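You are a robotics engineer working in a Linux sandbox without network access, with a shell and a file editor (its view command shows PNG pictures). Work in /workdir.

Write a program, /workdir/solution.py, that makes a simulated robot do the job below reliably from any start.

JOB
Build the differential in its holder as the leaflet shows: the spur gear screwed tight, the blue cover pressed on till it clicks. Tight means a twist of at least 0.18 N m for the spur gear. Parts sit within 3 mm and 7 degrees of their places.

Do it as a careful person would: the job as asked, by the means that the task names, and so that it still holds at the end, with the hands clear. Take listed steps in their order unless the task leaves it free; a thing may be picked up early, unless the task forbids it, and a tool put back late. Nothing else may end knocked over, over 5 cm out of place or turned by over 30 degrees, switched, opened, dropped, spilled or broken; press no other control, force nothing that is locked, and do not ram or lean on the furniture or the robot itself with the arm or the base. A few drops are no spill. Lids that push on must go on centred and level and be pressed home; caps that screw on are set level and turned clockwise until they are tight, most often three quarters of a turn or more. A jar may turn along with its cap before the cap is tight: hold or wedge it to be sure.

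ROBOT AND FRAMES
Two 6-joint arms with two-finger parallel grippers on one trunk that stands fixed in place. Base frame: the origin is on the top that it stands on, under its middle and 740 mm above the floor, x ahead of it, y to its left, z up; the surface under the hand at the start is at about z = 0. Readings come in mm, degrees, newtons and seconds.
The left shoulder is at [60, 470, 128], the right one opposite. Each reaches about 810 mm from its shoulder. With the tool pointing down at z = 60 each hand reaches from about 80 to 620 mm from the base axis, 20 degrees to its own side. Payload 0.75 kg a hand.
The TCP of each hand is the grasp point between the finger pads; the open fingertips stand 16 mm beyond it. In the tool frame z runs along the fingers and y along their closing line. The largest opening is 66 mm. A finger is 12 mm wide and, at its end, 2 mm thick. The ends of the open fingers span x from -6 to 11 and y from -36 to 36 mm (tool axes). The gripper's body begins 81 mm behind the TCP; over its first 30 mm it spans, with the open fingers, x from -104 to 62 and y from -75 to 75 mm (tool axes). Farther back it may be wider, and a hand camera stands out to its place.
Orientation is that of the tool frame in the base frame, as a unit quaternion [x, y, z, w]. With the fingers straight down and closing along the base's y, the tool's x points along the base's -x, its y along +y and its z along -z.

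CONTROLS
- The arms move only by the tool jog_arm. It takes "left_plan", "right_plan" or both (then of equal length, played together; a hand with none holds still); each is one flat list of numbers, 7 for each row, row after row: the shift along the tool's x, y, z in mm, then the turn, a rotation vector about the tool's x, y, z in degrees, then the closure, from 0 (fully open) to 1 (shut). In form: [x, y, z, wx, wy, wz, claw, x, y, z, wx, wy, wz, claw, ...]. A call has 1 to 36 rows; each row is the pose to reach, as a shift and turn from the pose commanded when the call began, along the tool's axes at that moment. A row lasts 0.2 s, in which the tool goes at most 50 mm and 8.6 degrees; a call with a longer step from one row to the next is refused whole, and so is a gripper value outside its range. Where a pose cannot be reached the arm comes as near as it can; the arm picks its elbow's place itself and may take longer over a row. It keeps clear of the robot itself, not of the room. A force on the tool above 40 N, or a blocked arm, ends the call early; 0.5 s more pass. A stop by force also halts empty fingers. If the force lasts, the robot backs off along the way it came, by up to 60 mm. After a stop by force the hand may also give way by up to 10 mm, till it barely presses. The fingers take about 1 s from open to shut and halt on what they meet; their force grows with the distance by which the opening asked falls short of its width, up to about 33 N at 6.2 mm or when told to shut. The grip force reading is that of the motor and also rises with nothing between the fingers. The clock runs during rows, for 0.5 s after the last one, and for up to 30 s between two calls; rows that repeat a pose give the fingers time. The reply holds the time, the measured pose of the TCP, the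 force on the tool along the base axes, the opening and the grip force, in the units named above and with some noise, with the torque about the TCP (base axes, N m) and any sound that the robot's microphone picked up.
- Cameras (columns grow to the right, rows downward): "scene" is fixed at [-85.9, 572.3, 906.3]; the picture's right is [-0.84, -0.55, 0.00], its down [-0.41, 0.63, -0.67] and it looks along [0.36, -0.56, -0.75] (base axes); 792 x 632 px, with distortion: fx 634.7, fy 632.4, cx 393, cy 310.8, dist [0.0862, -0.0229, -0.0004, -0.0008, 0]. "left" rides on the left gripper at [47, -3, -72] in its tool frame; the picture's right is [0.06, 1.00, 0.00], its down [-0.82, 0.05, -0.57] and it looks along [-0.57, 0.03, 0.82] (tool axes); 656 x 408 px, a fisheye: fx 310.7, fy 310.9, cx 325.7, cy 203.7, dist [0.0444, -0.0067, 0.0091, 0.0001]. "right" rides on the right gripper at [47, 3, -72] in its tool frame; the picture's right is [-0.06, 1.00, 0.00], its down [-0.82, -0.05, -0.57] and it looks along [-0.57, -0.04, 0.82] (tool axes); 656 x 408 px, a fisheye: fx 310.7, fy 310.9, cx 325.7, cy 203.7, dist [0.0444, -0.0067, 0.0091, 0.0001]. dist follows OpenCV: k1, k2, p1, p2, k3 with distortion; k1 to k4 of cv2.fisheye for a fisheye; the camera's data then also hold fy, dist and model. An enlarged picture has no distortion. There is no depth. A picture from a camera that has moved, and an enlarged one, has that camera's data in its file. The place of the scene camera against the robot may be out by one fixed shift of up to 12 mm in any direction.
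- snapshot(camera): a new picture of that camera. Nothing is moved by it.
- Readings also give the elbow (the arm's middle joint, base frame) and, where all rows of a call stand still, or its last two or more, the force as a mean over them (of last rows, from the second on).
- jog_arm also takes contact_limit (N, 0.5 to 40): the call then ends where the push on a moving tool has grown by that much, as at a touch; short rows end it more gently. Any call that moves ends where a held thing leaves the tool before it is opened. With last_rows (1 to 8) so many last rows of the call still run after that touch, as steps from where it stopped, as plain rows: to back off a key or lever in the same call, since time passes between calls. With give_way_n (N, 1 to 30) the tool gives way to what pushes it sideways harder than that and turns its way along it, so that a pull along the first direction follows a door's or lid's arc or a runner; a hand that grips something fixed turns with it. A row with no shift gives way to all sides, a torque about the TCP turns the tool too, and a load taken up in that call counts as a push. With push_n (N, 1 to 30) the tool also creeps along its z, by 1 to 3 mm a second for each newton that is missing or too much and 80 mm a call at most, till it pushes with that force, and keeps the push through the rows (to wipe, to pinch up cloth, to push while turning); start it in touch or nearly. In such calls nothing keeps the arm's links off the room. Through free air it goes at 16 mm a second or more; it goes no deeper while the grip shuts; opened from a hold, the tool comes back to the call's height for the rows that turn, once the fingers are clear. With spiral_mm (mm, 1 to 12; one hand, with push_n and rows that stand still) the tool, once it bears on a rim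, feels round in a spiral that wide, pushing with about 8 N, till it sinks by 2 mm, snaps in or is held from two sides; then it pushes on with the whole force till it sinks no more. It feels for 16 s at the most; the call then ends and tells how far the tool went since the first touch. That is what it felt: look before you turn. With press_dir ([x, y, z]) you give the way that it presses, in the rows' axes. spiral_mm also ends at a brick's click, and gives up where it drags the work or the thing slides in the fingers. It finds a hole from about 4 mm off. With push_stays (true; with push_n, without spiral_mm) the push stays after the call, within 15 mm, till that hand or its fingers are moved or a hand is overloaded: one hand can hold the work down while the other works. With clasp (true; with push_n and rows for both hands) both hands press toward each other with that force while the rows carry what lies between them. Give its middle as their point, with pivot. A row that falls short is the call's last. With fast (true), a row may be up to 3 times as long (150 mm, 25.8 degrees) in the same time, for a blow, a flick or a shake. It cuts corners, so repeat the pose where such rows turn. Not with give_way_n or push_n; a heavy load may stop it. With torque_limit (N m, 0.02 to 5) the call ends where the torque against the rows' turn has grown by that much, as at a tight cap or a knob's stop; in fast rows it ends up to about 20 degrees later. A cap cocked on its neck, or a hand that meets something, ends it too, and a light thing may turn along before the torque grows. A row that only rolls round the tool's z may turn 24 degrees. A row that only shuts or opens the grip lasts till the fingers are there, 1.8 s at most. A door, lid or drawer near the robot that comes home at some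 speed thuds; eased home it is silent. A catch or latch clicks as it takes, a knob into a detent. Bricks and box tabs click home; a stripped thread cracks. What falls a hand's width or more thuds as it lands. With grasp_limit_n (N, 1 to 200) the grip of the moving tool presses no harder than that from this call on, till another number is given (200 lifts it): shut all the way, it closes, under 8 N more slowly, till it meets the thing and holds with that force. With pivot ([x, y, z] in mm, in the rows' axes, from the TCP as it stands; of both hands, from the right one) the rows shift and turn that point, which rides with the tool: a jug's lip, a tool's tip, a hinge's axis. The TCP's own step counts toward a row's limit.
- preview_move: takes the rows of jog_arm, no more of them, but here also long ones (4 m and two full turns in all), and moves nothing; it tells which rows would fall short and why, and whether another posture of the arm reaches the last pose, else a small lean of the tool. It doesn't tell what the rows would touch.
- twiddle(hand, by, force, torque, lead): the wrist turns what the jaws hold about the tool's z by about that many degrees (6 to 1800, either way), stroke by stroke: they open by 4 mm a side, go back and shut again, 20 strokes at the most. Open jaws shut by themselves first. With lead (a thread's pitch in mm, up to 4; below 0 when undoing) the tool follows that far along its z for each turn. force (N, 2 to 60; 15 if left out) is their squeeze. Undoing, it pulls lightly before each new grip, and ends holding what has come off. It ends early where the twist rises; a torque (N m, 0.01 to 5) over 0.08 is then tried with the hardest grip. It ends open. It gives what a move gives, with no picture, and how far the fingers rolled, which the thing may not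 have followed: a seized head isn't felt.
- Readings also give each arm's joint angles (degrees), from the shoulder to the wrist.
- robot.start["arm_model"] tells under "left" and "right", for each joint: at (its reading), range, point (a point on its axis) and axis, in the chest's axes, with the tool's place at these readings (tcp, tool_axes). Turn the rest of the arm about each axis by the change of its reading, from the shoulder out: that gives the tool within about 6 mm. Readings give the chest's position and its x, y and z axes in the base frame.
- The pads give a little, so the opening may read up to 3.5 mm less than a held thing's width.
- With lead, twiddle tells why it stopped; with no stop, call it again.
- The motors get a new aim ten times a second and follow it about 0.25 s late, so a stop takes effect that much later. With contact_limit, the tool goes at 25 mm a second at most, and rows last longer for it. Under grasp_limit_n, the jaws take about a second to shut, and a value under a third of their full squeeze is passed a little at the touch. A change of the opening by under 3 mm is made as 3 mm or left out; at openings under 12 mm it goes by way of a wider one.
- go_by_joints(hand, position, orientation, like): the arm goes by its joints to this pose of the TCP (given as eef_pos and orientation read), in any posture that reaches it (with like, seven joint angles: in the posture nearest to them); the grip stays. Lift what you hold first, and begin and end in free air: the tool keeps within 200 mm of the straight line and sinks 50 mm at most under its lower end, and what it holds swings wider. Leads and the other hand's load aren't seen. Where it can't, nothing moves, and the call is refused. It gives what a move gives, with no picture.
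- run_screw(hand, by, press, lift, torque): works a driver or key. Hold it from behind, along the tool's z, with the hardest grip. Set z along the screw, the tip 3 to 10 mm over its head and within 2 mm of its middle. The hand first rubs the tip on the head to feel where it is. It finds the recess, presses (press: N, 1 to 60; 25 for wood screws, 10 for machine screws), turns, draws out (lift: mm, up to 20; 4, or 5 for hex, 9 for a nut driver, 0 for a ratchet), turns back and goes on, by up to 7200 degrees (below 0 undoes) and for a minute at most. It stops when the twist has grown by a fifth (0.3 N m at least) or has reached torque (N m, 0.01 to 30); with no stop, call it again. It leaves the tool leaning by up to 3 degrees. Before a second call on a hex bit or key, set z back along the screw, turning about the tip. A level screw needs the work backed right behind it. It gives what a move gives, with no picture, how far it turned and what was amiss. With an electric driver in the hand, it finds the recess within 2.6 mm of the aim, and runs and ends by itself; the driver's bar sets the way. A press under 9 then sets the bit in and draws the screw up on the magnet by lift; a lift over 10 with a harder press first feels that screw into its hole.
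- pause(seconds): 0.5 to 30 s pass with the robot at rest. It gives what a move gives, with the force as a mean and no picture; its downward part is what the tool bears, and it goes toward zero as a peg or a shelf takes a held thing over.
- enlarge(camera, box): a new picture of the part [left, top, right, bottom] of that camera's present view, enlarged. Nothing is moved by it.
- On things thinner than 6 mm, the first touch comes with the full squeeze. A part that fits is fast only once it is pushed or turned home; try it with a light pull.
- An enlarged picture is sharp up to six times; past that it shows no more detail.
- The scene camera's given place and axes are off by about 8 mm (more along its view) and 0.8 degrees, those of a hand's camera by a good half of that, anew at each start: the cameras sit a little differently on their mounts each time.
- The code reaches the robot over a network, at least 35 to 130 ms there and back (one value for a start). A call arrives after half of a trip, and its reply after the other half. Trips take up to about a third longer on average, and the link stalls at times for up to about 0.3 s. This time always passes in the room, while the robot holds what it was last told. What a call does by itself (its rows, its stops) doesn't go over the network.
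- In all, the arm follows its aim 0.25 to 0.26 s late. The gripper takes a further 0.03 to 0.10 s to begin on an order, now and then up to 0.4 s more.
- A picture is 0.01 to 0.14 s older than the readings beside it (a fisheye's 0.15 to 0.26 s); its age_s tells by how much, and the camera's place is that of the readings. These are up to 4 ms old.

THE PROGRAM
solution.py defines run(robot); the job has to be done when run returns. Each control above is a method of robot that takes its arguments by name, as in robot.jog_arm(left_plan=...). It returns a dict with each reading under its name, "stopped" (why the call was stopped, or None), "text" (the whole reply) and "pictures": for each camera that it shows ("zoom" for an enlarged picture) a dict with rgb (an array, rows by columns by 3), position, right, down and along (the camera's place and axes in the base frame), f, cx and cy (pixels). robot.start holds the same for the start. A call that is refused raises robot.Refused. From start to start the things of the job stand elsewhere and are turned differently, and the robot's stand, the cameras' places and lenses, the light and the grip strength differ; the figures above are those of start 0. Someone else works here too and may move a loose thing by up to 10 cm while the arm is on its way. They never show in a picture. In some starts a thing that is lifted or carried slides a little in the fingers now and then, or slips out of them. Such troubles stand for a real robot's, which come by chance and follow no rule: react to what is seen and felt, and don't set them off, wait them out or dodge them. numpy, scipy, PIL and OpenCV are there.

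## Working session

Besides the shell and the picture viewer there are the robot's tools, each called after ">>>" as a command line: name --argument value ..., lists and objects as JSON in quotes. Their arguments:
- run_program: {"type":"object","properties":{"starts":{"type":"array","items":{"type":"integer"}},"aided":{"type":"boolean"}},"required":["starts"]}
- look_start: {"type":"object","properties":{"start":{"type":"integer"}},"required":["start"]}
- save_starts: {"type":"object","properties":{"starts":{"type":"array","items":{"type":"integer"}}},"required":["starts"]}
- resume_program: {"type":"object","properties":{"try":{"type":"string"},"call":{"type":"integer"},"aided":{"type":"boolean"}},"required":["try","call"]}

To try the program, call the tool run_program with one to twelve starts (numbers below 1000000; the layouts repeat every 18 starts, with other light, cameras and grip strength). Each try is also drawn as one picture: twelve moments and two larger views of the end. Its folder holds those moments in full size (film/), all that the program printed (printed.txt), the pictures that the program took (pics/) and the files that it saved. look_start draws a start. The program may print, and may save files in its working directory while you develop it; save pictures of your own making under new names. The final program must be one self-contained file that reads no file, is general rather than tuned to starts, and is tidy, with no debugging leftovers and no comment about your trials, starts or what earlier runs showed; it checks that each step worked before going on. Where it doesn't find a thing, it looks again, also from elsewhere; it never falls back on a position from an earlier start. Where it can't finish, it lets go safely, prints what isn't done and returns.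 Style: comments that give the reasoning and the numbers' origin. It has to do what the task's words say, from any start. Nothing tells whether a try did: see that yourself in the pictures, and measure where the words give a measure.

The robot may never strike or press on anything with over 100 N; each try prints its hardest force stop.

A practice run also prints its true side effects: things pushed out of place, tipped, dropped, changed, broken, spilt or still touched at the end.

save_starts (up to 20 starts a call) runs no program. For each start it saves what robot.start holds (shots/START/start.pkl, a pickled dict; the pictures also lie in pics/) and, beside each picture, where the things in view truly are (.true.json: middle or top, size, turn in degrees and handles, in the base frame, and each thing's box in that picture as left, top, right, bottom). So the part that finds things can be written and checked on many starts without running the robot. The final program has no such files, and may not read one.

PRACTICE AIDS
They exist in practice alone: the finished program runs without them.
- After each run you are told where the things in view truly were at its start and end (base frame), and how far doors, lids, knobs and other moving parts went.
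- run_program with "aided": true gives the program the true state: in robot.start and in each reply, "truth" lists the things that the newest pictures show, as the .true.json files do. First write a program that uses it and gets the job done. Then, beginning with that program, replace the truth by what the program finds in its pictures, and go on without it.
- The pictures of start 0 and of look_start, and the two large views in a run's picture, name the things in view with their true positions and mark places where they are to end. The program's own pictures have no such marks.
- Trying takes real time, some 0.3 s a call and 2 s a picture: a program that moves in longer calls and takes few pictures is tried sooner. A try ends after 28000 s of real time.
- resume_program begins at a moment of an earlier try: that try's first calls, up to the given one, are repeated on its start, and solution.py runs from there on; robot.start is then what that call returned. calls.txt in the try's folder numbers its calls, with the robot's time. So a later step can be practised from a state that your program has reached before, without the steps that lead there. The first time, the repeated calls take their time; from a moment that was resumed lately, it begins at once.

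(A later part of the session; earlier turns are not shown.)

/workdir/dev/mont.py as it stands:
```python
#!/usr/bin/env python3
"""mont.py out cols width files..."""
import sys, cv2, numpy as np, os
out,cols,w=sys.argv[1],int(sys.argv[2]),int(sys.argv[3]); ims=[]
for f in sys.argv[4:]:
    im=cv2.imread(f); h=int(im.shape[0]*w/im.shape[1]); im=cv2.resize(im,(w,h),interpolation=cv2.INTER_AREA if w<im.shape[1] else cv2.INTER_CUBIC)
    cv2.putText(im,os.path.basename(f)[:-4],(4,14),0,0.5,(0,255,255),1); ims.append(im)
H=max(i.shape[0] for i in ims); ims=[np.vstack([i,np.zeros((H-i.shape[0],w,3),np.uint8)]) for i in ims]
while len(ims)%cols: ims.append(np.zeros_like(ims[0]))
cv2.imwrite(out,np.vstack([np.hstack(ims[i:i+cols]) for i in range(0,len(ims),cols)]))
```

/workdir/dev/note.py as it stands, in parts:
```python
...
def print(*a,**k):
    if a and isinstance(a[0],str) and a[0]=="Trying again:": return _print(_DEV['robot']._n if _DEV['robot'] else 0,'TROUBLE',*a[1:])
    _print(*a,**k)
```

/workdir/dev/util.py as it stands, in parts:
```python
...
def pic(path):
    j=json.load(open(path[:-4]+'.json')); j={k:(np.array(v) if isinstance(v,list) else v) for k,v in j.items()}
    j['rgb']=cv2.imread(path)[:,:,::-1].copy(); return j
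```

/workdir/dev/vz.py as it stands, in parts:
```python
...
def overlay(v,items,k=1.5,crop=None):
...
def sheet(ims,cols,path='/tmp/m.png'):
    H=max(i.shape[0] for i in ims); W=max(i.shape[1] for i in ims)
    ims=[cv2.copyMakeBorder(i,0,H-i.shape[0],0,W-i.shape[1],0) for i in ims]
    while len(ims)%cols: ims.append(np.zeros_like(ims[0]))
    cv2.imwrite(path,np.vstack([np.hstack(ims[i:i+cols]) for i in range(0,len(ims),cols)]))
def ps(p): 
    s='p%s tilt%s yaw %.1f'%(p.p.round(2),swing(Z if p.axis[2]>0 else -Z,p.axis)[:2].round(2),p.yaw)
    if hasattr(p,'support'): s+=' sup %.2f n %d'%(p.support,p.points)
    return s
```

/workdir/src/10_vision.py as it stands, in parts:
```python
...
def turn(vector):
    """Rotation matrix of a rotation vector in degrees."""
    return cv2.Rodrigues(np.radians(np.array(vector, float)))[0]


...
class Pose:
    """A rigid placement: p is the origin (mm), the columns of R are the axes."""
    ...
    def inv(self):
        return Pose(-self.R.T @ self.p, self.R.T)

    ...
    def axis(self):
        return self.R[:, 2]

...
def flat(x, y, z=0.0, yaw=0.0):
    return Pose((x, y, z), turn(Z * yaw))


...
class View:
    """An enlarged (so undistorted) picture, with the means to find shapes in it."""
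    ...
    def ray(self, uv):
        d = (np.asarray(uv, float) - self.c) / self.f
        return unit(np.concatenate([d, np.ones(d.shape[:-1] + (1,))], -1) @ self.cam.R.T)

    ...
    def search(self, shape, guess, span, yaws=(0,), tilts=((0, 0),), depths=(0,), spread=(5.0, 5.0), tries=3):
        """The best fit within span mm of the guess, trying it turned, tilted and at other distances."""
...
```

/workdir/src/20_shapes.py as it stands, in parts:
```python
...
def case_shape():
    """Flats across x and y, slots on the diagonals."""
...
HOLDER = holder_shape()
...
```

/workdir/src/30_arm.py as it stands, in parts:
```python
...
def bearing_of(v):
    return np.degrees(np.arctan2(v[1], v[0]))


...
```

View /tmp/m.png

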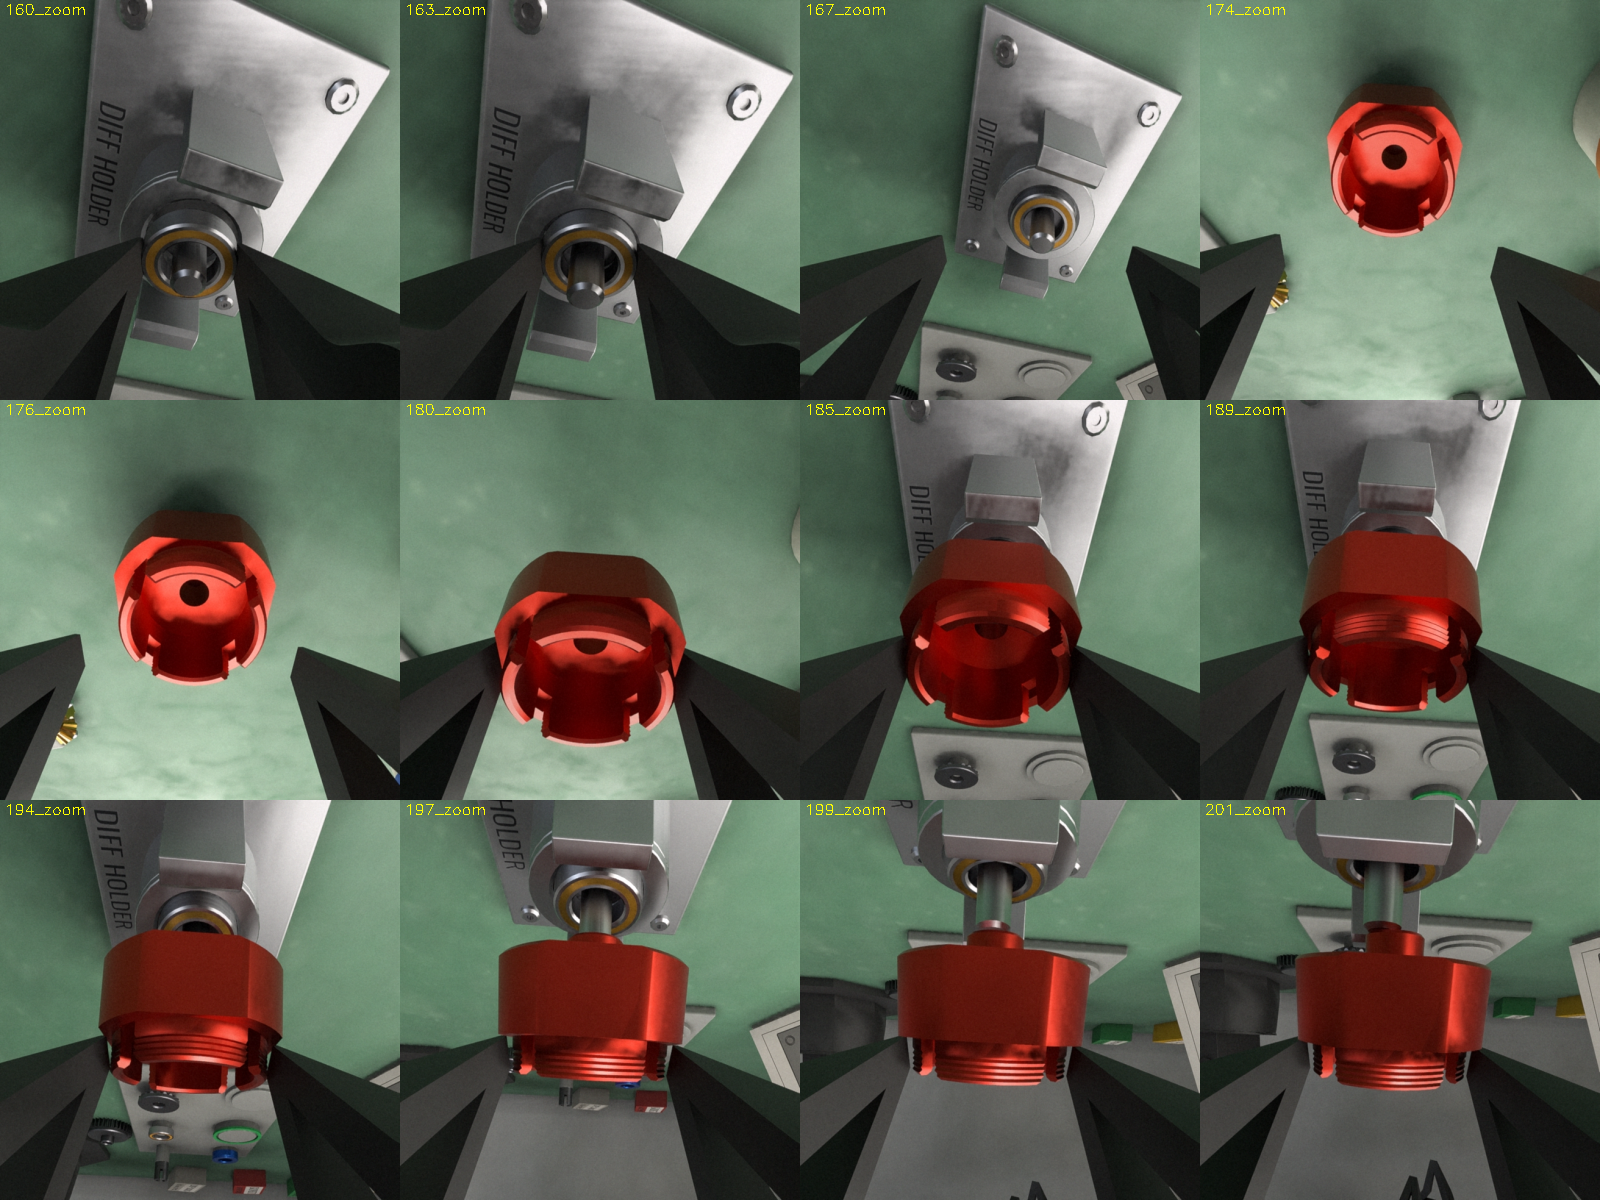

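```bash
cd /workdir && cat dev/vz.py; cat src/30_arm.py; cat runs/049_start240/pics/185_zoom.json
```

```text
from util import *
for _f in sorted(glob.glob("/workdir/src/*.py")): exec(open(_f).read())
def overlay(v,items,k=1.5,crop=None):
    im=cv2.resize(v.rgb[:,:,::-1],None,fx=k,fy=k,interpolation=cv2.INTER_CUBIC)
    im=(255*(im/255.)**0.75).astype(np.uint8)
    allu=[]
    for j,(sh,po) in enumerate(items):
        P,T=v.visible(sh,po,400)
        if not len(P): continue
        uv=(v.project(po(P))+.5)*k-.5; allu.append(uv)
        for u in uv: cv2.circle(im,(int(u[0]*16),int(u[1]*16)),int(16*0.8),[(0,255,255),(255,0,255),(255,255,0)][j%3],-1,cv2.LINE_AA,4)
    if crop and allu:
        u=np.vstack(allu); c=(u.min(0)+u.max(0))/2; h=(u.max(0)-u.min(0)).max()/2*1.15
        M=np.array([[crop/2/h,0,crop/2-c[0]*crop/2/h],[0,crop/2/h,crop/2-c[1]*crop/2/h]])
        im=cv2.warpAffine(im,M,(crop,crop),flags=cv2.INTER_CUBIC)
    return im
def sheet(ims,cols,path='/tmp/m.png'):
    H=max(i.shape[0] for i in ims); W=max(i.shape[1] for i in ims)
    ims=[cv2.copyMakeBorder(i,0,H-i.shape[0],0,W-i.shape[1],0) for i in ims]
    while len(ims)%cols: ims.append(np.zeros_like(ims[0]))
    cv2.imwrite(path,np.vstack([np.hstack(ims[i:i+cols]) for i in range(0,len(ims),cols)]))
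def ps(p): 
    s='p%s tilt%s yaw %.1f'%(p.p.round(2),swing(Z if p.axis[2]>0 else -Z,p.axis)[:2].round(2),p.yaw)
    if hasattr(p,'support'): s+=' sup %.2f n %d'%(p.support,p.points)
    return s


# ---------------------------------------------------------------------------------------------------
# The arms.

DOWN = np.diag([-1.0, 1.0, -1.0])
OPEN = 66.0
JOINTS = [0, 1, 3, 4, 5, 6]              # the readings hold a seventh joint that never moves
# Measured by ramping each joint: how far it sags under gravity and trails through friction (degrees;
# the shoulder's are for 500 mm of reach and grow with it), and its stiffness (N m per radian).
SAG = np.array([0, -1.1, -0.55, 0, -0.1, 0])
FRICTION = np.array([0.25, 0.65, 0.5, 0.08, 0.15, 0.2])
STIFFNESS = np.array([40.0, 140.0, 130.0, 10.0, 37.0, 10.0])
# Upper arm and forearm make 606 mm; at 578 the elbow is still bent by 35 degrees.
STRETCH, WRIST = 578.0, np.array([0, 0, -200.0])
# The part of a hand's picture round and beyond the fingertips, and one with room for a ring held by its wall.
NEAR_BOX, WIDE_BOX = (178, 0, 478, 250), (120, 0, 470, 250)


class Trouble(Exception):
    """A step didn't go as planned; it may be tried again."""


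def between(a, b, share):
    return Pose(a.p + share * (b.p - a.p), turn(share * turn_of(b.R @ a.R.T)) @ a.R)


def gap(a, b):
    """Distance (mm) and angle (degrees) between two poses."""
    return np.linalg.norm(b.p - a.p), np.linalg.norm(turn_of(b.R @ a.R.T))


def bearing_of(v):
    return np.degrees(np.arctan2(v[1], v[0]))


def hand_at(point, facing, lean=0.0):
    """Tool pose with the fingertips at point. facing is the compass bearing toward which the camera
    looks; lean tips the fingers that way, about their closing line."""
    R = turn(Z * facing) @ turn(-Y * lean) @ DOWN
    return Pose(np.array(point, float) - R @ PINCH, R)


class Arm:
    """One arm. Its readings are off by a fixed angle in each joint (offset, found by Job.calibrate);
    pose and all goals are true poses, with that taken out."""

    def __init__(self, robot, side):
        self.robot, self.side = robot, side
        start = robot.start
        model = start["arm_model"][side]
        chest = Pose(start["chest position"], np.array(start["chest axes"]).T)
        self.zero, self.limits = np.array(model["at"])[JOINTS], np.array(model["range"])[JOINTS]
        self.points = chest(np.array(model["point"])[JOINTS])
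        self.axes = unit(np.array(model["axis"])[JOINTS] @ chest.R.T)
        self.tool = chest * Pose(model["tcp"], Rotation.from_matrix(np.array(model["tool_axes"]).T).as_matrix())
        self.shoulder, self.sign = self.points[1], np.sign(self.points[1][1])
        self.offset, self.trim, self.heard = np.zeros(6), np.zeros((3, 6)), ""
        self.take(start)
        self.eye = self.pose.inv() * camera_pose(start["pictures"][side])
        self.claw = 0.0
        self.elbow_limit = -np.inf               # the least y that the elbow may have
        self.aim_q, self.aim = self.q, self.pose  # the last command, as joint angles and as a pose

    def take(self, reply):
        """Note a reply. Pose and joint angles both come rounded; together they give finer angles."""
        self.reply, self.width = reply, reply[self.side + "_gripper_width"]
        self.force, self.moment = np.array(reply[self.side + "_wrist_force"]), np.array(reply[self.side + "_moment"])
        self.heard += str(reply.get("heard") or "")
        read = Pose(reply[self.side + "_eef_pos"], Rotation.from_quat(reply[self.side + "_orientation"]).as_matrix())
        q = np.array(reply[self.side + "_joint angles"], float)[JOINTS]
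        pose, J = self.forward(q)
        rows = np.vstack([np.radians(J[:3]), J[3:], np.eye(6)])
        self.q = q + np.linalg.lstsq(rows, np.r_[read.p - pose.p, turn_of(read.R @ pose.R.T), np.zeros(6)], rcond=None)[0]

    @property
    def pose(self):
        return self.forward(self.q + self.offset)[0]

    @property
    def tips(self):
        return self.pose(PINCH)

    def forward(self, q):
        """The tool's pose at these joint angles, and its Jacobian (mm and radians per radian)."""
        chain, axes, points = Pose(), [], []
        for axis, point, angle in zip(self.axes, self.points, q - self.zero):
            axes.append(chain.R @ axis)
            points.append(chain(point))
            R = turn(axis * angle)
            chain = chain * Pose(point - R @ point, R)
        pose = chain * self.tool
        return pose, np.c_[np.cross(axes, pose.p - np.array(points)), axes].T

    def inverse(self, pose, q):
        """Joint angles for a pose, by Newton's method from q."""
        q = np.array(q, float)
        for _ in range(30):
            now, J = self.forward(q)
            step = np.degrees(np.linalg.solve(J, np.r_[pose.p - now.p, np.radians(turn_of(pose.R @ now.R.T))]))
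            size = np.abs(step).max()
            q += step * min(1, 15 / (size + 1e-9))
            if size < 0.05:
                return q
        raise Trouble("a pose is out of reach")

    def outward(self, point):
        return bearing_of(point - self.shoulder)

    def stretch(self, pose):
        return np.linalg.norm(pose(WRIST) - self.shoulder)

    def elbow(self, q):
        base, shoulder = (turn(self.axes[k] * (q - self.offset - self.zero)[k]) for k in (0, 1))
        return self.shoulder + base @ shoulder @ (self.points[2] - self.shoulder)

    def farther(self, pose, by):
        """The pose shifted away from the shoulder, on the level."""
        return pose.moved(by * unit((pose(WRIST) - self.shoulder) * [1, 1, 0]))

    def posture(self, pose):
        """True joint angles for a pose: elbow up, and the wrist rolled by less than half a turn."""
        if self.stretch(pose) > STRETCH + 18:
            raise Trouble("a pose is out of reach")
        q = np.array([0, 20.0, 75, 0, 85, 0])
        q[0] = self.axes[0, 2] * wrap(self.outward(pose(WRIST)) - self.outward(self.forward(q)[0].p))
        now, J = self.forward(q)
        q[5] = np.sign(J[5, 5]) * wrap(pose.yaw - now.yaw)
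        q = self.inverse(pose, q)
        if (q < self.limits[:, 0] + 3).any() or (q > self.limits[:, 1] - 3).any():
            raise Trouble("a pose is beyond a joint's range")
        if self.elbow(q)[1] < self.elbow_limit:
            raise Trouble("the elbow would touch the wall")
        return q

    def reaches(self, *poses):
        """With the wrist bent by 20 degrees at least: where it is straight, the least move spins the forearm."""
        try:
            return all(self.posture(pose)[4] > 20 for pose in poses)
        except Trouble:
            return False

    def allows(self, pose):
        """Whether the robot gets there without meeting itself, with some room for the arm's sag."""
        pose = pose.moved(8 * unit((self.shoulder - pose.p) * [1, 1, 0]) - 4 * Z)
        if not self.reaches(pose):
            return False
        way = np.linspace(self.q, self.posture(pose) - self.offset, 4)[1:]
        reply = self.robot.preview_move(**self.rows([self.forward(q)[0] for q in way]))
        note("preview", reply["text"][:150])
        return "fall short" not in reply["text"]

    def raised(self, pose, height):
        """The pose with its fingertips at this height at least, and as much nearer or farther as that takes."""
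        pose = pose.moved(Z * max(0, height - pose(PINCH)[2]))
        return next(filter(self.reaches, (self.farther(pose, by) for by in sorted(range(-80, 81, 10), key=abs))), pose)

    def ahead(self, q, way):
        """The aim that brings the joints to the readings q, when each comes there in this way (1, -1 or 0)."""
        reach = np.linalg.norm((self.forward(q)[0].p - self.shoulder)[:2]) / 500
        return q + (SAG + FRICTION * way) * [1, reach, 1, 1, 1, 1] + self.trim[way, range(6)]

    def anchor(self):
        """Rows count from the commanded pose, which no reading tells; so command a known one."""
        self.aim_q = self.ahead(self.q, np.zeros(6, int))
        self.aim = self.forward(self.aim_q)[0]
        try:
            self.take(self.robot.go_by_joints(hand=self.side, position=self.aim.p.tolist(),
                                              orientation=Rotation.from_matrix(self.aim.R).as_quat().tolist()))
        except self.robot.Refused:
            self.aim_q = self.q.copy()
            self.aim = self.forward(self.q)[0]

    def rows(self, poses):
        steps = [self.aim.inv() * pose for pose in poses]
        return {self.side + "_plan": [float(v) for step in steps for v in (*step.p, *turn_of(step.R), self.claw)]}

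    def send(self, aims, **options):
        """Command a run of joint aims, cut up to suit the limits on rows (50 mm, 8.6 degrees) and calls."""
        poses = [self.aim]
        for q in aims:
            last, pose = poses[-1], self.forward(q)[0]
            distance, angle = gap(last, pose)
            n = int(max(distance / 45, angle / 8.3)) + 1
            poses += [between(last, pose, (i + 1) / n) for i in range(n)]
        for i in range(1, len(poses), 36):
            try:
                self.take(self.robot.jog_arm(**self.rows(poses[i:i + 36]), **options))
            except self.robot.Refused as why:
                raise Trouble(str(why))
            self.aim = poses[:i + 36][-1]
            if self.reply["stopped"]:
                why = self.reply["stopped"]
                self.anchor()
                raise Trouble(why)
        self.aim_q = np.array(aims[-1])

    def load(self, force, q):
        """The turn of the joints' aims (degrees) that presses the fingertips with this force."""
        pose, J = self.forward(q)
        torque = J.T @ np.r_[force, np.cross(pose.R @ PINCH, force)] / 1000
        return np.degrees(torque / STIFFNESS)

    def move(self, goal, speed=30.0, touching=False, push=0.0):
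        """Go straight to goal, at up to speed mm a row, easing in and out.

        With push, the move ends pressing down with so many newtons; the aims for that come from the
        joints' stiffness, since an aim that merely lay deeper would also shove sideways."""
        start, first, last = self.pose, self.q + self.offset, self.posture(goal)
        distance = np.linalg.norm(goal.p - start.p)
        n = int(max(1.5 * distance / speed, np.abs(last - first)[3:].max() / 5, 0.8 * np.sqrt(distance), push / 2)) + 2
        t = np.arange(1, n + 1) / n
        shares, path = t * t * (3 - 2 * t), [first]
        for share in shares:
            pose = Pose(start.p + share * (goal.p - start.p), self.forward(first + share * (last - first))[0].R)
            path.append(self.inverse(pose, path[-1]))
            while self.elbow(path[-1])[1] < self.elbow_limit - 4:    # a bow in the way keeps it off the wall
                pose = self.farther(pose, 3)
                path[-1] = self.inverse(pose, path[-1])
        moving, aims, bend = np.ptp(path, axis=0) > 0.05, [], self.load(-Z * push, last)
        for share, before, q in zip(shares, path, path[1:]):
            way = (np.sign(q - before) * moving).astype(int)
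            aims.append(self.ahead(q - self.offset, way) + share * bend)
        self.send(aims + aims[-1:])
        if not (touching or push):
            error = last - self.offset - self.q
            if np.abs(error).max() > 4 or np.linalg.norm(self.pose.p - goal.p) > 20:
                self.anchor()
                raise Trouble("the arm didn't get where it was sent")
            self.trim[way, range(6)] += 0.2 * np.clip(error, -0.5, 0.5) * moving
            self.trim = np.clip(self.trim, -0.5, 0.5)

    def settle(self, goal, across=1.0, height=1.0, tries=10, speed=15.0, **options):
        """Move, and repeat while the fingertips are off: each command lands with about 1 mm of scatter."""
        for k in range(tries):
            self.move(goal, speed, **options)
            error = (self.tips - goal(PINCH)) / (1 + 0.06 * k)
            if np.linalg.norm(error[:2]) < across and abs(error[2]) < height:
                break
        note("   settle", k + 1, self.tips - goal(PINCH))

    def lift(self, by, **options):
        self.move(self.raised(self.pose, self.tips[2] + by), **options)

    def roll(self, angle, step, lead=0.0, **options):
        """Turn the last joint alone, clockwise as seen from above, sinking by lead mm for each turn."""
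        J = self.forward(self.q)[1]
        sink = np.degrees(np.linalg.solve(J, [0, 0, -lead / 360, 0, 0, 0]))
        way = sink - np.sign(J[5, 5]) * np.eye(6)[5]
        n = int(np.ceil(abs(angle) / step))
        self.send([self.aim_q + way * angle * min(i + 1, n) / n for i in range(n + 1)], **options)

    def grip(self, opening, **options):
        self.claw = float(np.clip(1 - opening / OPEN, 0, 1))
        self.send([self.aim_q] * 2, **options)

    def look(self, box=NEAR_BOX):
        view = View(self.robot.enlarge(camera=self.side, box=list(box))["pictures"]["zoom"])
        view.tool = self.pose
        view.cam = view.tool * self.eye
        view.blockers = [(finger_shape(self.width), view.tool)]
        return view

    def calibrate_eye(self):
        """The camera's given place is some millimetres off; its view of the fingers puts that right."""
        view = self.look()
        view.cam, view.blockers = self.eye, []
        fit = view.search(finger_outline(self.width), Pose(), 14, depths=np.arange(-12, 13, 3), spread=(6, 0.5))
        if fit.support > 0.55:
            self.eye = fit.inv() * self.eye
        return fit.support > 0.55
{"position": [270.1, -17.4, 154.4], "right": [0.9982, 0.0608, 0.0023], "down": [0.0391, -0.6681, 0.743], "along": [0.0467, -0.7416, -0.6693], "f": 545.6, "cx": 321.9, "cy": 507.0, "age_s": 0.179}
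```

```bash
cd /workdir && P=runs/049_start240/pics; python3 dev/mont.py /tmp/m.png 6 270 $P/{214,215,216,219,220,221,223,224,225,227,228,229}_zoom.png; cat src/10_vision.py
```

```text
from dataclasses import dataclass, field
from functools import lru_cache
from itertools import combinations, product

import cv2
import numpy as np
from scipy.optimize import least_squares
from scipy.spatial.transform import Rotation

X, Y, Z = np.eye(3)
EDGE = 0.05                              # the gradient that counts as half an edge: about thrice the grain's


def unit(v):
    v = np.asarray(v, float)
    return v / (np.linalg.norm(v, axis=-1, keepdims=True) + 1e-12)


def turn(vector):
    """Rotation matrix of a rotation vector in degrees."""
    return cv2.Rodrigues(np.radians(np.array(vector, float)))[0]


def turn_of(R):
    """Rotation vector, in degrees, of a rotation matrix."""
    return Rotation.from_matrix(R).as_rotvec(degrees=True)


def swing(a, b):
    """Smallest rotation vector (degrees) that takes direction a to direction b."""
    c = np.cross(unit(a), unit(b))
    return unit(c) * np.degrees(np.arctan2(np.linalg.norm(c), unit(a) @ unit(b)))


def wrap(angle, period=360.0):
    return (angle + period / 2) % period - period / 2


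class Pose:
    """A rigid placement: p is the origin (mm), the columns of R are the axes."""

    def __init__(self, p=(0, 0, 0), R=np.eye(3)):
        self.p, self.R = np.array(p, float), np.array(R, float)

    def __mul__(self, other):
        return Pose(self.p + self.R @ other.p, self.R @ other.R)

    def __call__(self, points):
        return np.asarray(points, float) @ self.R.T + self.p

    def inv(self):
        return Pose(-self.R.T @ self.p, self.R.T)

    def moved(self, shift=(0, 0, 0), rotation=(0, 0, 0)):
        """Shifted, and turned about its own origin, both in the parent frame."""
        return Pose(self.p + shift, turn(rotation) @ self.R)

    @property
    def axis(self):
        return self.R[:, 2]

    @property
    def yaw(self):
        R = turn(swing(self.axis, Z if self.axis[2] > 0 else -Z)) @ self.R
        return np.degrees(np.arctan2(R[1, 0], R[0, 0]))


def flat(x, y, z=0.0, yaw=0.0):
    return Pose((x, y, z), turn(Z * yaw))


def tilt_of(pose):
    return np.degrees(np.arccos(np.clip(pose.axis[2], -1, 1)))


def apart(a, b):
    """Distance on the table."""
    return np.linalg.norm((a - b)[:2])


class Shape:
    """Edges and rough solids of a thing, in its own frame (z up, origin under its middle)."""

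    def __init__(self):
        self.curves, self.walls, self.solids = [], [], []

    def ring(self, r, z, at=(0, 0), keep=None):
        a = np.linspace(0, 2 * np.pi, max(16, int(2 * np.pi * r / 0.5)), endpoint=False)
        if keep is not None:
            a = a[keep(np.degrees(a))]
        c, s = np.cos(a), np.sin(a)
        self.curves.append((np.c_[at[0] + r * c, at[1] + r * s, z + 0 * a], np.c_[-s, c, 0 * a]))
        return self

    def line(self, a, b, trim=0.5):
        a, b = np.array(a, float), np.array(b, float)
        length = np.linalg.norm(b - a)
        s = np.arange(trim, length - trim + 1e-6, 0.5)[:, None] / length
        self.curves.append((a + s * (b - a), np.tile((b - a) / length, (len(s), 1))))
        return self

    def wall(self, r, z0, z1, at=(0, 0)):
        """A cylinder's side, which shows as two outline strokes that depend on the view."""
        self.walls.append((r, np.array([*at, z0], float), np.array([*at, z1], float)))
        return self

    def tube(self, inner, outer, z0, z1, at=(0, 0)):
        """A solid that hides what lies behind it; a little undersize so that it spares its own edges."""
        def inside(P, m=0.25):
            r = np.hypot(P[..., 0] - at[0], P[..., 1] - at[1])
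            return (r > (inner + m if inner else -1)) & (r < outer - m) & (P[..., 2] > z0 - 0.01) & (P[..., 2] < z1 - m)
        self.solids.append(inside)
        return self

    def block(self, low, high):
        low, high = np.array(low) + 0.25, np.array(high) - 0.25
        self.solids.append(lambda P: ((P > low) & (P < high)).all(-1))
        return self

    def add(self, other, pose, edges=True):
        if edges:
            self.curves += [(pose(P), T @ pose.R.T) for P, T in other.curves]
            self.walls += [(r, pose(a), pose(b)) for r, a, b in other.walls]
        back = pose.inv()
        self.solids.append(lambda P: other.inside(back(P)))
        return self

    def inside(self, P):
        hit = np.zeros(P.shape[:-1], bool)
        for solid in self.solids:
            hit |= solid(P)
        return hit

    def edges(self, eye):
        """Edge points and their tangents, with the outlines as seen from eye."""
        curves = [(np.zeros((0, 3)),) * 2, *self.curves]
        for r, a, b in self.walls:
            axis = unit(b - a)
            d = eye - a - (eye - a) @ axis * axis
            reach = np.linalg.norm(d)
            if reach > 1.3 * r:
                for side in (1, -1):
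                    out = r * (r / reach * unit(d) + side * np.sqrt(1 - (r / reach) ** 2) * np.cross(axis, unit(d)))
                    curves += Shape().line(a + out, b + out).curves
        return np.vstack([c[0] for c in curves]), np.vstack([c[1] for c in curves])


def camera_pose(picture):
    axes = np.array([picture[k] for k in ("right", "down", "along")], float).T
    return Pose(picture["position"], Rotation.from_matrix(axes).as_matrix())


class View:
    """An enlarged (so undistorted) picture, with the means to find shapes in it."""

    def __init__(self, picture):
        self.rgb = np.ascontiguousarray(picture["rgb"])
        self.cam = camera_pose(picture)
        self.f, self.c = float(picture["f"]), np.array([picture["cx"], picture["cy"]], float)
        self.size = np.array(self.rgb.shape[1::-1])
        self.blockers = []

    def project(self, P):
        Q = (np.asarray(P) - self.cam.p) @ self.cam.R
        return self.f * Q[..., :2] / np.maximum(Q[..., 2:], 1.0) + self.c

    def ray(self, uv):
        d = (np.asarray(uv, float) - self.c) / self.f
        return unit(np.concatenate([d, np.ones(d.shape[:-1] + (1,))], -1) @ self.cam.R.T)

    def on_level(self, uv, level):
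        rays = self.ray(uv)
        return self.cam.p + rays * (level - self.cam.p[2]) / rays[..., 2:]

    def pixel_mm(self, point):
        return (point - self.cam.p) @ self.cam.axis / self.f

    @lru_cache(maxsize=8)
    def tensor(self, blur):
        """Colour gradients' outer product. The square root evens out grain between dark and light."""
        image = cv2.GaussianBlur(np.sqrt(self.rgb.astype(np.float32) + 6), (0, 0), blur)
        gx, gy = (cv2.Sobel(image, cv2.CV_32F, *d) * (blur / 8) for d in ((1, 0), (0, 1)))
        return np.dstack([(gx * gx).mean(2), (gx * gy).mean(2), (gy * gy).mean(2)])

    def contrast(self, uv, normal, blur):
        """Gradient across an edge of this normal at uv (2-D arrays of points), less that along it."""
        t = cv2.remap(self.tensor(blur), uv.astype(np.float32), None, cv2.INTER_LINEAR)
        nx, ny = normal[..., 0], normal[..., 1]
        across = t[..., 0] * nx * nx + 2 * t[..., 1] * nx * ny + t[..., 2] * ny * ny
        along = t[..., 0] + t[..., 2] - across
        return np.maximum(np.sqrt(np.maximum(across, 0)) - 1.5 * np.sqrt(np.maximum(along, 0)), 0)

    def visible(self, shape, pose, count, alone=False):
        """About count edge points of the shape (own frame) that nothing known hides, with tangents."""
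        eye = pose.inv()(self.cam.p)
        P, T = shape.edges(eye)
        uv = self.project(pose(P))
        keep = np.flatnonzero(((uv > 4) & (uv < self.size - 5)).all(1))
        keep = keep[::max(1, len(keep) // (2 * count))]
        P, T = P[keep], T[keep]
        steps = np.r_[0.5:6:0.6, 6:30:1.2, 30:130:2.5]
        rays = P[:, None] + steps[:, None] * unit(eye - P)[:, None]
        hidden = shape.inside(rays).any(1)
        for other, place in () if alone else self.blockers:
            hidden |= other.inside((place.inv() * pose)(rays)).any(1)
        return P[~hidden], T[~hidden]

    def in_sight(self, shape, pose):
        """The share of the shape's edges, of those that face the camera, that no other known thing hides."""
        free, facing = (len(self.visible(shape, pose, 50, alone)[0]) for alone in (False, True))
        return free / max(facing, 1)

    def normals(self, P, T):
        uv = self.project(P)
        d = unit(self.project(P + 0.05 * T) - uv)
        return uv, np.stack([-d[..., 1], d[..., 0]], -1)

    def scores(self, shape, pose, shifts, blur, count=150):
        """Mean edge support (0 to 1) of the shape at pose, for each of many shifts."""
        P, T = self.visible(shape, pose, count)
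        if len(P) < 12:
            return np.zeros(len(shifts))
        P = pose(P)
        _, normal = self.normals(P, T @ pose.R.T)
        out = []
        for i in range(0, len(shifts), 4000):
            e = self.contrast(self.project(P + shifts[i:i + 4000, None]), normal, blur)
            out.append((e / (e + EDGE)).mean(1))
        return np.concatenate(out)

    def refine(self, shape, start, prior=None, spread=(5.0, 5.0), reach=6.0, count=350):
        """Pull the shape's edges onto the picture's, from reach pixels away.

        Each edge point weighs all the gradient peaks on its normal by strength and nearness, and the
        nearness scale shrinks round by round. spread (mm, degrees; one value or three of each) says how
        far the pose may be from prior. The result carries the share of edge points that found an edge."""
        prior = prior or start
        stiffness = 1 / np.r_[np.broadcast_to(spread[0], 3), np.radians(np.broadcast_to(spread[1], 3))] ** 2
        pose = Pose(start.p, start.R)
        pose.support, pose.points = 0.0, 0
        scales = np.r_[np.geomspace(max(reach / 2, 0.8), 0.7, 6), 0.7]
        for i, scale in enumerate(scales):
            if i % 3 == 0:
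                P0, T0 = self.visible(shape, pose, count)
            if len(P0) < 20:
                break
            P = pose(P0)
            uv, normal = self.normals(P, T0 @ pose.R.T)
            s = np.arange(-np.ceil(3 * scale + 1), np.ceil(3 * scale + 1) + 0.1, 0.5)
            e = self.contrast(uv[:, None] + s[:, None] * normal[:, None], normal[:, None], 1.0)
            left, mid, right = e[:, :-2], e[:, 1:-1], e[:, 2:]
            peak = (mid > left) & (mid >= right)
            place = s[1:-1] + 0.25 * (left - right) / np.minimum(left - 2 * mid + right, -1e-9) * peak
            strength = peak * mid ** 2 / (mid ** 2 + EDGE ** 2)
            Q = (P - self.cam.p) @ self.cam.R
            g = np.c_[normal, -(normal * Q[:, :2]).sum(1) / Q[:, 2]] * (self.f / Q[:, 2:]) @ self.cam.R.T
            J = np.c_[g, np.cross(P - pose.p, g)]
            offset = np.r_[pose.p - prior.p, np.radians(turn_of(pose.R @ prior.R.T))]
            step = np.zeros(6)
            for _ in range(5):
                near = strength * np.exp(-0.5 * ((place - (J @ step)[:, None]) / scale) ** 2)
                total = near.sum(1)
                aim = (near * place).sum(1) / (total + 1e-9)
                # Neighbouring points share their errors, so the picture counts as 40 measurements.
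                w = total / (total + 0.3) * 40 / len(P) / (0.5 * scale) ** 2
                H = J.T @ (w[:, None] * J) + np.diag(stiffness)
                step = np.linalg.solve(H, J.T @ (w * aim) - stiffness * offset)
            pose = pose.moved(step[:3], np.degrees(step[3:]))
            pose.support, pose.points = float(np.minimum(total, 1).mean()), len(P)
        return pose

    def search(self, shape, guess, span, yaws=(0,), tilts=((0, 0),), depths=(0,), spread=(5.0, 5.0), tries=3):
        """The best fit within span mm of the guess, trying it turned, tilted and at other distances."""
        pixel = max(self.pixel_mm(guess.p), 0.05)
        blur = 1.5 if span < 60 * pixel else 2.5
        axis = np.arange(-span, span + 1e-6, blur * pixel * 1.2)
        plane = np.stack(np.meshgrid(axis, axis, [0.0]), -1).reshape(-1, 3)
        sight = unit(guess.p - self.cam.p)
        found = []
        for yaw, tilt, depth in product(yaws, tilts, depths):
            start = (guess * flat(0, 0, 0, yaw)).moved(sight * depth, (*tilt, 0))
            s = self.scores(shape, start, plane, blur, 100).reshape(len(axis), -1)
            tops = np.flatnonzero(s >= cv2.dilate(s, np.ones((5, 5))))
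            found += [(s.flat[k], start.moved(plane[k])) for k in tops[np.argsort(-s.flat[tops])[:tries]]]
        found.sort(key=lambda f: -f[0])
        fits = [self.refine(shape, start, spread=spread, reach=3 * blur) for _, start in found[:tries]]
        return max(fits, key=lambda f: f.support)

    def sweep(self, shape, lies, steepest, point, span, count):
        """Rough poses of a shape that lies within span mm of the point, tilted by up to steepest degrees.

        lies are the poses to try, with z toward the camera; each is also turned about that every 10 degrees.
        To make that quick, edges are sorted by direction into twelve maps with cells of 3 pixels. The edges
        of what is known to be there are left out, and so is most of what clutter gives in all directions."""
        def cells(P, T, pose):
            uv, normal = self.normals(pose(P), T @ pose.R.T)
            return np.round(np.degrees(np.arctan2(normal[:, 1], normal[:, 0])) / 15).astype(int) % 12, np.round(uv / 3).astype(int)

        grid = np.dstack(np.meshgrid(*(np.arange(0, size, 3) for size in self.size)))
        maps = np.float32([self.contrast(grid, turn(Z * angle)[:2, 0], 1.0) for angle in range(0, 180, 15)])
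        for other, place in self.blockers:
            way, uv = cells(*self.visible(other, place, 9999), place)
            for a, b, c in product((-1, 0, 1), repeat=3):
                maps[(way + a) % 12, uv[:, 1] + b, uv[:, 0] + c] = 0
        maps = np.array([cv2.dilate(e / (e + EDGE), np.ones((3, 3))) for e in maps])
        n, margin = min(int(span / self.pixel_mm(point) / 3), 60), 200
        maps = np.pad(maps - 0.7 * cv2.GaussianBlur(maps.mean(0), (0, 0), 3), ((0, 0), (margin, margin), (margin, margin)))
        sight, found = point - self.cam.p, []
        along = Pose(point, turn(swing(Z, -sight)))
        for lie in lies:
            P, T = self.visible(shape, along * lie, 60, alone=True)
            rolled = [along * flat(0, 0, 0, roll) * lie for roll in range(0, 360, 10)]
            for pose in [pose for pose in rolled if tilt_of(pose) <= steepest and len(P) > 12]:
                way, uv = cells(P[::len(P) // 40 + 1], T[::len(P) // 40 + 1], pose)
                score = sum(maps[w, v - n:v + n + 1, u - n:u + n + 1] for w, (u, v) in zip(way, uv + margin))
                _, best, _, at = cv2.minMaxLoc(score)
                found.append((best / len(way), self.project(point) + 3 * (np.array(at) - n), pose))
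        poses = []
        for _, at, pose in sorted(found, key=lambda f: -f[0])[:50 * count]:
            R = turn(swing(sight, self.ray(at)))
            pose = Pose(self.cam.p + R @ (pose.p - self.cam.p), R @ pose.R)
            if all(np.linalg.norm(pose.p - other.p) > 6 or pose.axis @ other.axis < 0.96 for other in poses[:count]):
                poses.append(pose)
        return poses[:count]

    def changes(self, before):
        """A mask of what differs from an earlier picture that was taken from nearly the same place."""
        table = self.on_level(np.dstack(np.meshgrid(*map(np.arange, self.size))), 12)
        now, old = (np.log(cv2.GaussianBlur(view.rgb.astype(np.float32), (0, 0), 1.5) + 12) for view in (self, before))
        old = cv2.remap(old, before.project(table).astype(np.float32), None, cv2.INTER_LINEAR, borderMode=cv2.BORDER_REPLICATE)
        old += np.median(now - old)              # the exposure may differ,
        slack = np.ones((9, 9))                  # and the two match to within 4 pixels
        change = np.maximum(now - cv2.dilate(old, slack), cv2.erode(old, slack) - now).max(2)
        return cv2.dilate(np.float32(change > 0.15), np.ones((5, 5)))

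    def covered(self, shape, pose, mask):
        """The share of the shape's edges that lie in the picture and on the mask."""
        uv = self.project(pose(shape.edges(pose.inv()(self.cam.p))[0]))
        return cv2.remap(mask, uv[None].astype(np.float32), None, cv2.INTER_NEAREST).mean()

    def clusters(self, mask, size):
        """Points near the table round which the mask has many edges within about size mm."""
        strength = self.tensor(1.0) @ [1, 0, 1]
        edges = (mask * strength / (strength + 4 * EDGE ** 2))[::3, ::3]
        pixels = size / self.pixel_mm(self.on_level(self.c, 15)) / 3
        density = cv2.GaussianBlur(edges, (0, 0), pixels / 2, borderType=cv2.BORDER_CONSTANT)
        peaks = np.argwhere((density >= cv2.dilate(density, np.ones((15, 15)))) & (density > 0.1))
        return self.on_level(3.0 * peaks[:, ::-1], 15)


class Overhead:
    """A picture laid flat on the table, for spotting round things anywhere in it.

    A thing is told by its marks: (feature, inner radius, outer radius, height, full value). Seen from a
    camera at height H, a ring at height z lies on the table as a ring H / (H - z) times as large."""

    CELL = 0.7                   # mm a pixel

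    def __init__(self, view, level):
        self.level, self.eye = level, view.cam.p - Z * level
        rays = view.ray(view.size * np.array([[0, 0], [0, 1], [1, 0], [1, 1]]))
        corners = np.clip(rays[:, :2] / np.maximum(-rays[:, 2:], 0.1), -1.2, 1.2) * self.eye[2]
        self.origin = corners.min(0)
        x, y = np.meshgrid(*map(np.arange, self.origin, corners.max(0), [self.CELL] * 2))
        uv = view.project(view.cam.p + np.dstack([x, y, 0 * x - self.eye[2]])).astype(np.float32)
        image = cv2.remap(cv2.GaussianBlur(view.rgb.astype(np.float32), (0, 0), 0.8), uv, None,
                          cv2.INTER_LINEAR, borderMode=cv2.BORDER_REPLICATE)
        self.shown = ((uv > 2) & (uv < view.size - 3)).all(2).astype(np.float32)
        gx, gy = (cv2.Scharr(np.sqrt(image + 6), cv2.CV_32F, *d) / 32 for d in ((1, 0), (0, 1)))
        square = (gx * gx + gy * gy).mean(2) + 1e-9
        # The soft shade in a bore or round a foot is no edge: only what a blur takes away counts.
        soft = sum(cv2.GaussianBlur(g, (0, 0), 2) ** 2 for g in (gx, gy)).mean(2)
        sharp = np.maximum(np.sqrt(square) - np.sqrt(soft), 0) ** 2
        strength = self.shown * sharp / (sharp + EDGE ** 2) / square
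        # An edge's direction as a doubled angle, so that it is the same from dark to light and back.
        self.edges = strength * (gx * gx - gy * gy).mean(2), strength * 2 * (gx * gy).mean(2)
        self.textures = {"busy": np.hypot(*self.edges), "plain": self.shown - np.hypot(*self.edges)}
        r, g, b = np.moveaxis(np.log(image + 12), 2, 0)
        self.colours = {"red": r - g, "gold": np.minimum(r, g + 0.2) - b, "green": g - np.maximum(r, b), "blue": b - r}

    def mark(self, feature, inner, outer, height, full):
        """How well the mark shows (0 to 1) for a thing standing at each pixel."""
        scale = self.eye[2] / (self.eye[2] - height)
        n = int((outer + 7) * scale / self.CELL)
        y, x = np.mgrid[-n:n + 1, -n:n + 1] * (self.CELL / scale)
        radius, angle = np.hypot(x, y), np.arctan2(y, x)

        def band(inner, outer):
            weight = np.exp(-0.5 * (np.maximum(np.abs(radius - (inner + outer) / 2) - (outer - inner) / 2, 0) / 0.5) ** 2)
            return weight / weight.sum()

        def mean(image, kernel):
            return cv2.filter2D(image, -1, kernel, borderType=cv2.BORDER_CONSTANT)

        if feature in self.colours:              # against its surround, which takes out any colour cast
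            value = mean(self.colours[feature], band(inner, outer) - band(outer + 3, outer + 6))
            value *= mean(self.shown, band(inner, outer)) > 0.6
        elif feature in self.textures:
            value = mean(self.textures[feature], band(inner, outer))
        else:
            value = sum(mean(edge, band(inner, outer) * wave(2 * angle)) for edge, wave in zip(self.edges, (np.cos, np.sin)))
            value *= {"ring": 1, "teeth": -1}[feature]
        back = np.c_[scale * np.eye(2), (scale - 1) * self.origin / self.CELL]
        value = cv2.warpAffine(value, back, value.shape[::-1], flags=cv2.INTER_LINEAR | cv2.WARP_INVERSE_MAP)
        return np.clip(value / full, 0, 1)

    def spots(self, marks, count):
        """The likeliest places of a thing with these marks, each with its likeness: the marks' geometric mean."""
        score = cv2.GaussianBlur(np.prod([self.mark(*mark) for mark in marks], 0) ** (1 / len(marks)), (0, 0), 0.7)
        rows, columns = np.nonzero((score >= cv2.dilate(score, np.ones((31, 31)))) & (score > 0.1))
        points = self.eye[:2] + self.origin + self.CELL * np.c_[columns, rows]
        return [(score[rows[k], columns[k]], flat(*points[k], self.level)) for k in np.argsort(-score[rows, columns])[:count]]
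```

View /tmp/m.png

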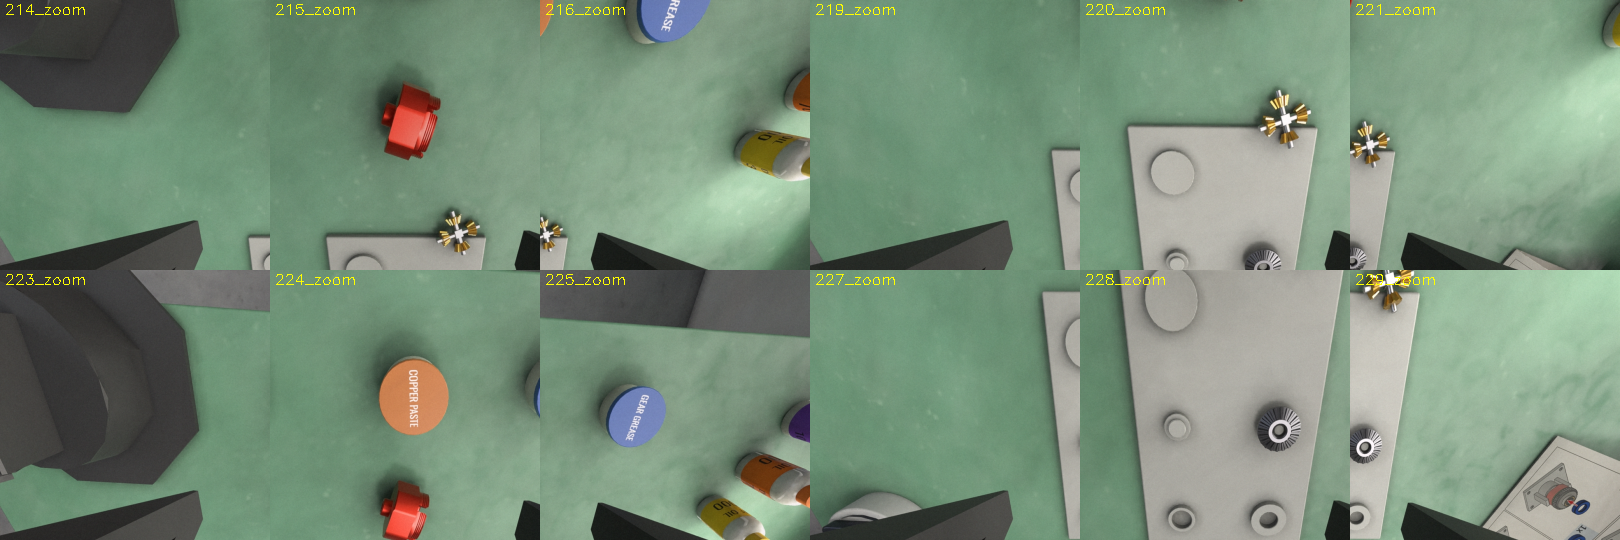

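```bash
cd /workdir/dev && cat util.py | head -40; grep -n "PINCH\|def case_shape" -A0 ../src/20_shapes.py; sed -n '/def case_shape/,/^def /p' ../src/20_shapes.py; sed -n '/^TIP/,/^def /p' ../src/20_shapes.py | head -30; cat > /tmp/a1.py <<'E'
import sys; sys.path.insert(0,'/workdir/dev')
exec(open('/workdir/dev/vz.py').read())
d='/workdir/runs/049_start240/pics/'
case=case_shape(); ims=[]
H=flat(275,-80,0,0)
for n in (185,189,194,197,199,201):
    v=View(pic(d+'%d_zoom.png'%n))
    # case: any tilt about the camera's right axis
    c=v.cam(np.array([0,0,0.])) 
    best=None
    g=v.cam.p+v.ray(np.array([v.size[0]/2,v.size[1]*0.55]))*95
    for t in range(-40,100,8):
        R=turn(v.cam.R[:,0]*t)@turn(Z*bearing_of(v.cam.R[:,0]))
        f=v.search(case,Pose(g-R@(Z*19),R),18,depths=(-10,0,10),spread=(8,8),tries=2)
        if best is None or f.support>best.support: best=f
    v.blockers=[(case,best)]
    h=v.search(HOLDER,H,30,np.arange(-9,10,4.5),depths=(-12,0,12),spread=(15,5),tries=6)
    print(n,'cam pitch %.1f'%np.degrees(np.arcsin(-v.cam.axis[2])),'cam',v.cam.p.round(1))
    print('   case',ps(best)); print('   holder',ps(h)); print('   case in holder',ps(h.inv()*best))
    k=v.cam.inv()*best; print('   case in cam',k.p.round(1),k.axis.round(3),'angle %.1f'%np.degrees(np.arctan2(k.axis[1],-k.axis[2])))
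    v.blockers=[]
    ims.append(overlay(v,[(case,best),(HOLDER,h)],k=0.8))
sheet(ims,3)
E
time python3 /tmp/a1.py
```

```text
import pickle, numpy as np, cv2, json, glob, os
from scipy.spatial.transform import Rotation as Rot
np.set_printoptions(precision=2,suppress=True,linewidth=200)
def load(d):
    out=[]
    with open(d+'/log.pkl','rb') as f:
        while True:
            try: out.append(pickle.load(f))
            except (EOFError,pickle.UnpicklingError): break
    return out
def pic(path):
    j=json.load(open(path[:-4]+'.json')); j={k:(np.array(v) if isinstance(v,list) else v) for k,v in j.items()}
    j['rgb']=cv2.imread(path)[:,:,::-1].copy(); return j
60:def case_shape():
--
109:# In the tool frame the fingertips are edges along x at z = TIP; PINCH is midway between them.
--
111:PINCH = np.array([(TIP_FAR + TIP_NEAR) / 2, 0, TIP])
def case_shape():
    """Flats across x and y, slots on the diagonals."""
    def body(P):
        x, y, z = np.abs(P[..., 0]), np.abs(P[..., 1]), P[..., 2]
        r = np.hypot(x, y)
        wall = (r > 19.3) & ((z < 23.7) | (np.abs(x - y) > 4.6) & ((z < 27.7) | (z < 37.2) & (r < 22.2)))
        return (z > 9.2) & (np.maximum(x, y) < 23.7) & (r < 26.7) & ((r > 5.5) & (z < 13.7) | wall)
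    shape = rings((19, 37), (20, 38), (21.7, 38), (22.5, 37.2), keep=lambda a: np.abs(wrap(a - 45, 90)) > 10.3)
    shape.ring(5.2, 14).solids.append(body)
    shape.ring(5.2, 0.5).ring(7.2, 0).ring(8, 9).wall(8, 0.8, 9).tube(5.3, 8, 0, 9.5)
    for z in (9, 28):
        shape.ring(27, z, keep=lambda a: np.abs(wrap(a, 90)) > 28)
    for k in range(4):
        side, slot = flat(0, 0, 0, 90 * k), flat(0, 0, 0, 90 * k + 45)
        for z in (9, 28):
            shape.line(side([24, -12.4, z]), side([24, 12.4, z]))
        for s in (1, -1):
            shape.line(side([24, 12.4 * s, 9]), side([24, 12.4 * s, 28]))
            for x in (18.8, 22.3):
                shape.line(slot([x, 2.9 * s, 28.3]), slot([x, 2.9 * s, 37]))
    return shape


def spur_shape():
TIP, TIP_FAR, TIP_NEAR = 16.0, -1.35, 8.9
PINCH = np.array([(TIP_FAR + TIP_NEAR) / 2, 0, TIP])
BODY = [(x, y, -81) for x in (-104, -50, 0, 62) for y in (-75, -25, 25, 75)]     # the gripper's underside


def finger_shape(opening):
185 cam pitch 42.0 cam [270.1 -17.4 154.4]
   case p[272.47 -77.31  50.08] tilt[ 4.14 -0.79] yaw 0.2 sup 0.61 n 495
   holder p[275.1  -77.91  -3.18] tilt[ 1.44 -0.87] yaw 0.2 sup 0.72 n 230
   case in holder p[-1.82  1.95 53.26] tilt[2.7  0.07] yaw -0.0
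   case in cam [ -1.5 -37.4 114.4] [-0.02  0.79 -0.61] angle 52.1
189 cam pitch 39.2 cam [271.2 -14.4 153.6]
   case p[274.16 -72.23  51.44] tilt[16.05 -1.04] yaw 0.2 sup 0.60 n 485
   holder p[274.72 -77.93  -3.47] tilt[ 1.48 -0.81] yaw 0.1 sup 0.69 n 226
   case in holder p[ 0.23  7.12 54.74] tilt[14.57 -0.27] yaw -0.0
   case in cam [ -1.  -42.5 109.5] [-0.03  0.92 -0.4 ] angle 66.7
194 cam pitch 24.7 cam [270.4   2.6 136.5]
   case p[272.   -71.29  51.74] tilt[17.32 -0.42] yaw 0.0 sup 0.59 n 470
   holder p[273.2  -78.2   -4.46] tilt[ 1.23 -0.71] yaw -0.0 sup 0.52 n 288
   case in holder p[-0.51  8.11 56.05] tilt[16.09  0.27] yaw -0.0
   case in cam [ -0.7 -46.2 102.5] [-0.04  0.99 -0.13] angle 82.6
197 cam pitch 8.8 cam [269.1  15.  113.1]
   case p[270.13 -70.89  51.28] tilt[18.36 -0.72] yaw -0.2 sup 0.46 n 310
   holder p[271.12 -87.76  -6.26] tilt[-0.12  0.22] yaw -1.0 sup 0.28 n 479
   case in holder p[-1.49 16.73 57.57] tilt[18.49 -0.63] yaw 0.8
   case in cam [ -0.2 -47.9  94.3] [-0.06  0.98  0.17] angle 99.5
199 cam pitch -5.2 cam [268.6  20.2  89.6]
   case p[267.86 -79.61  50.45] tilt[2.89 0.23] yaw -3.1 sup 0.34 n 323
   holder p[268.75 -78.38  -6.08] tilt[ 1.59 -0.41] yaw -0.9 sup 0.39 n 363
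   case in holder p[-0.49  0.33 56.55] tilt[1.29 0.66] yaw -2.2
   case in cam [ -1.3 -48.1  95.8] [-0.04  0.99  0.14] angle 98.1
201 cam pitch -10.3 cam [270.2  13.4  77.8]
   case p[270.7  -83.87  47.14] tilt[ 7.86 -0.44] yaw -0.5 sup 0.54 n 268
   holder p[ 293.82 -117.01   -8.44] tilt[1.22 1.11] yaw -4.6 sup 0.18 n 378
   case in holder p[-26.86  32.26  54.4 ] tilt[ 6.74 -1.  ] yaw 4.2
   case in cam [ -0.3 -47.6  90.2] [-0.05  0.95  0.31] angle 108.2
real	0m19.788s
user	0m18.601s
sys	0m2.588s
```

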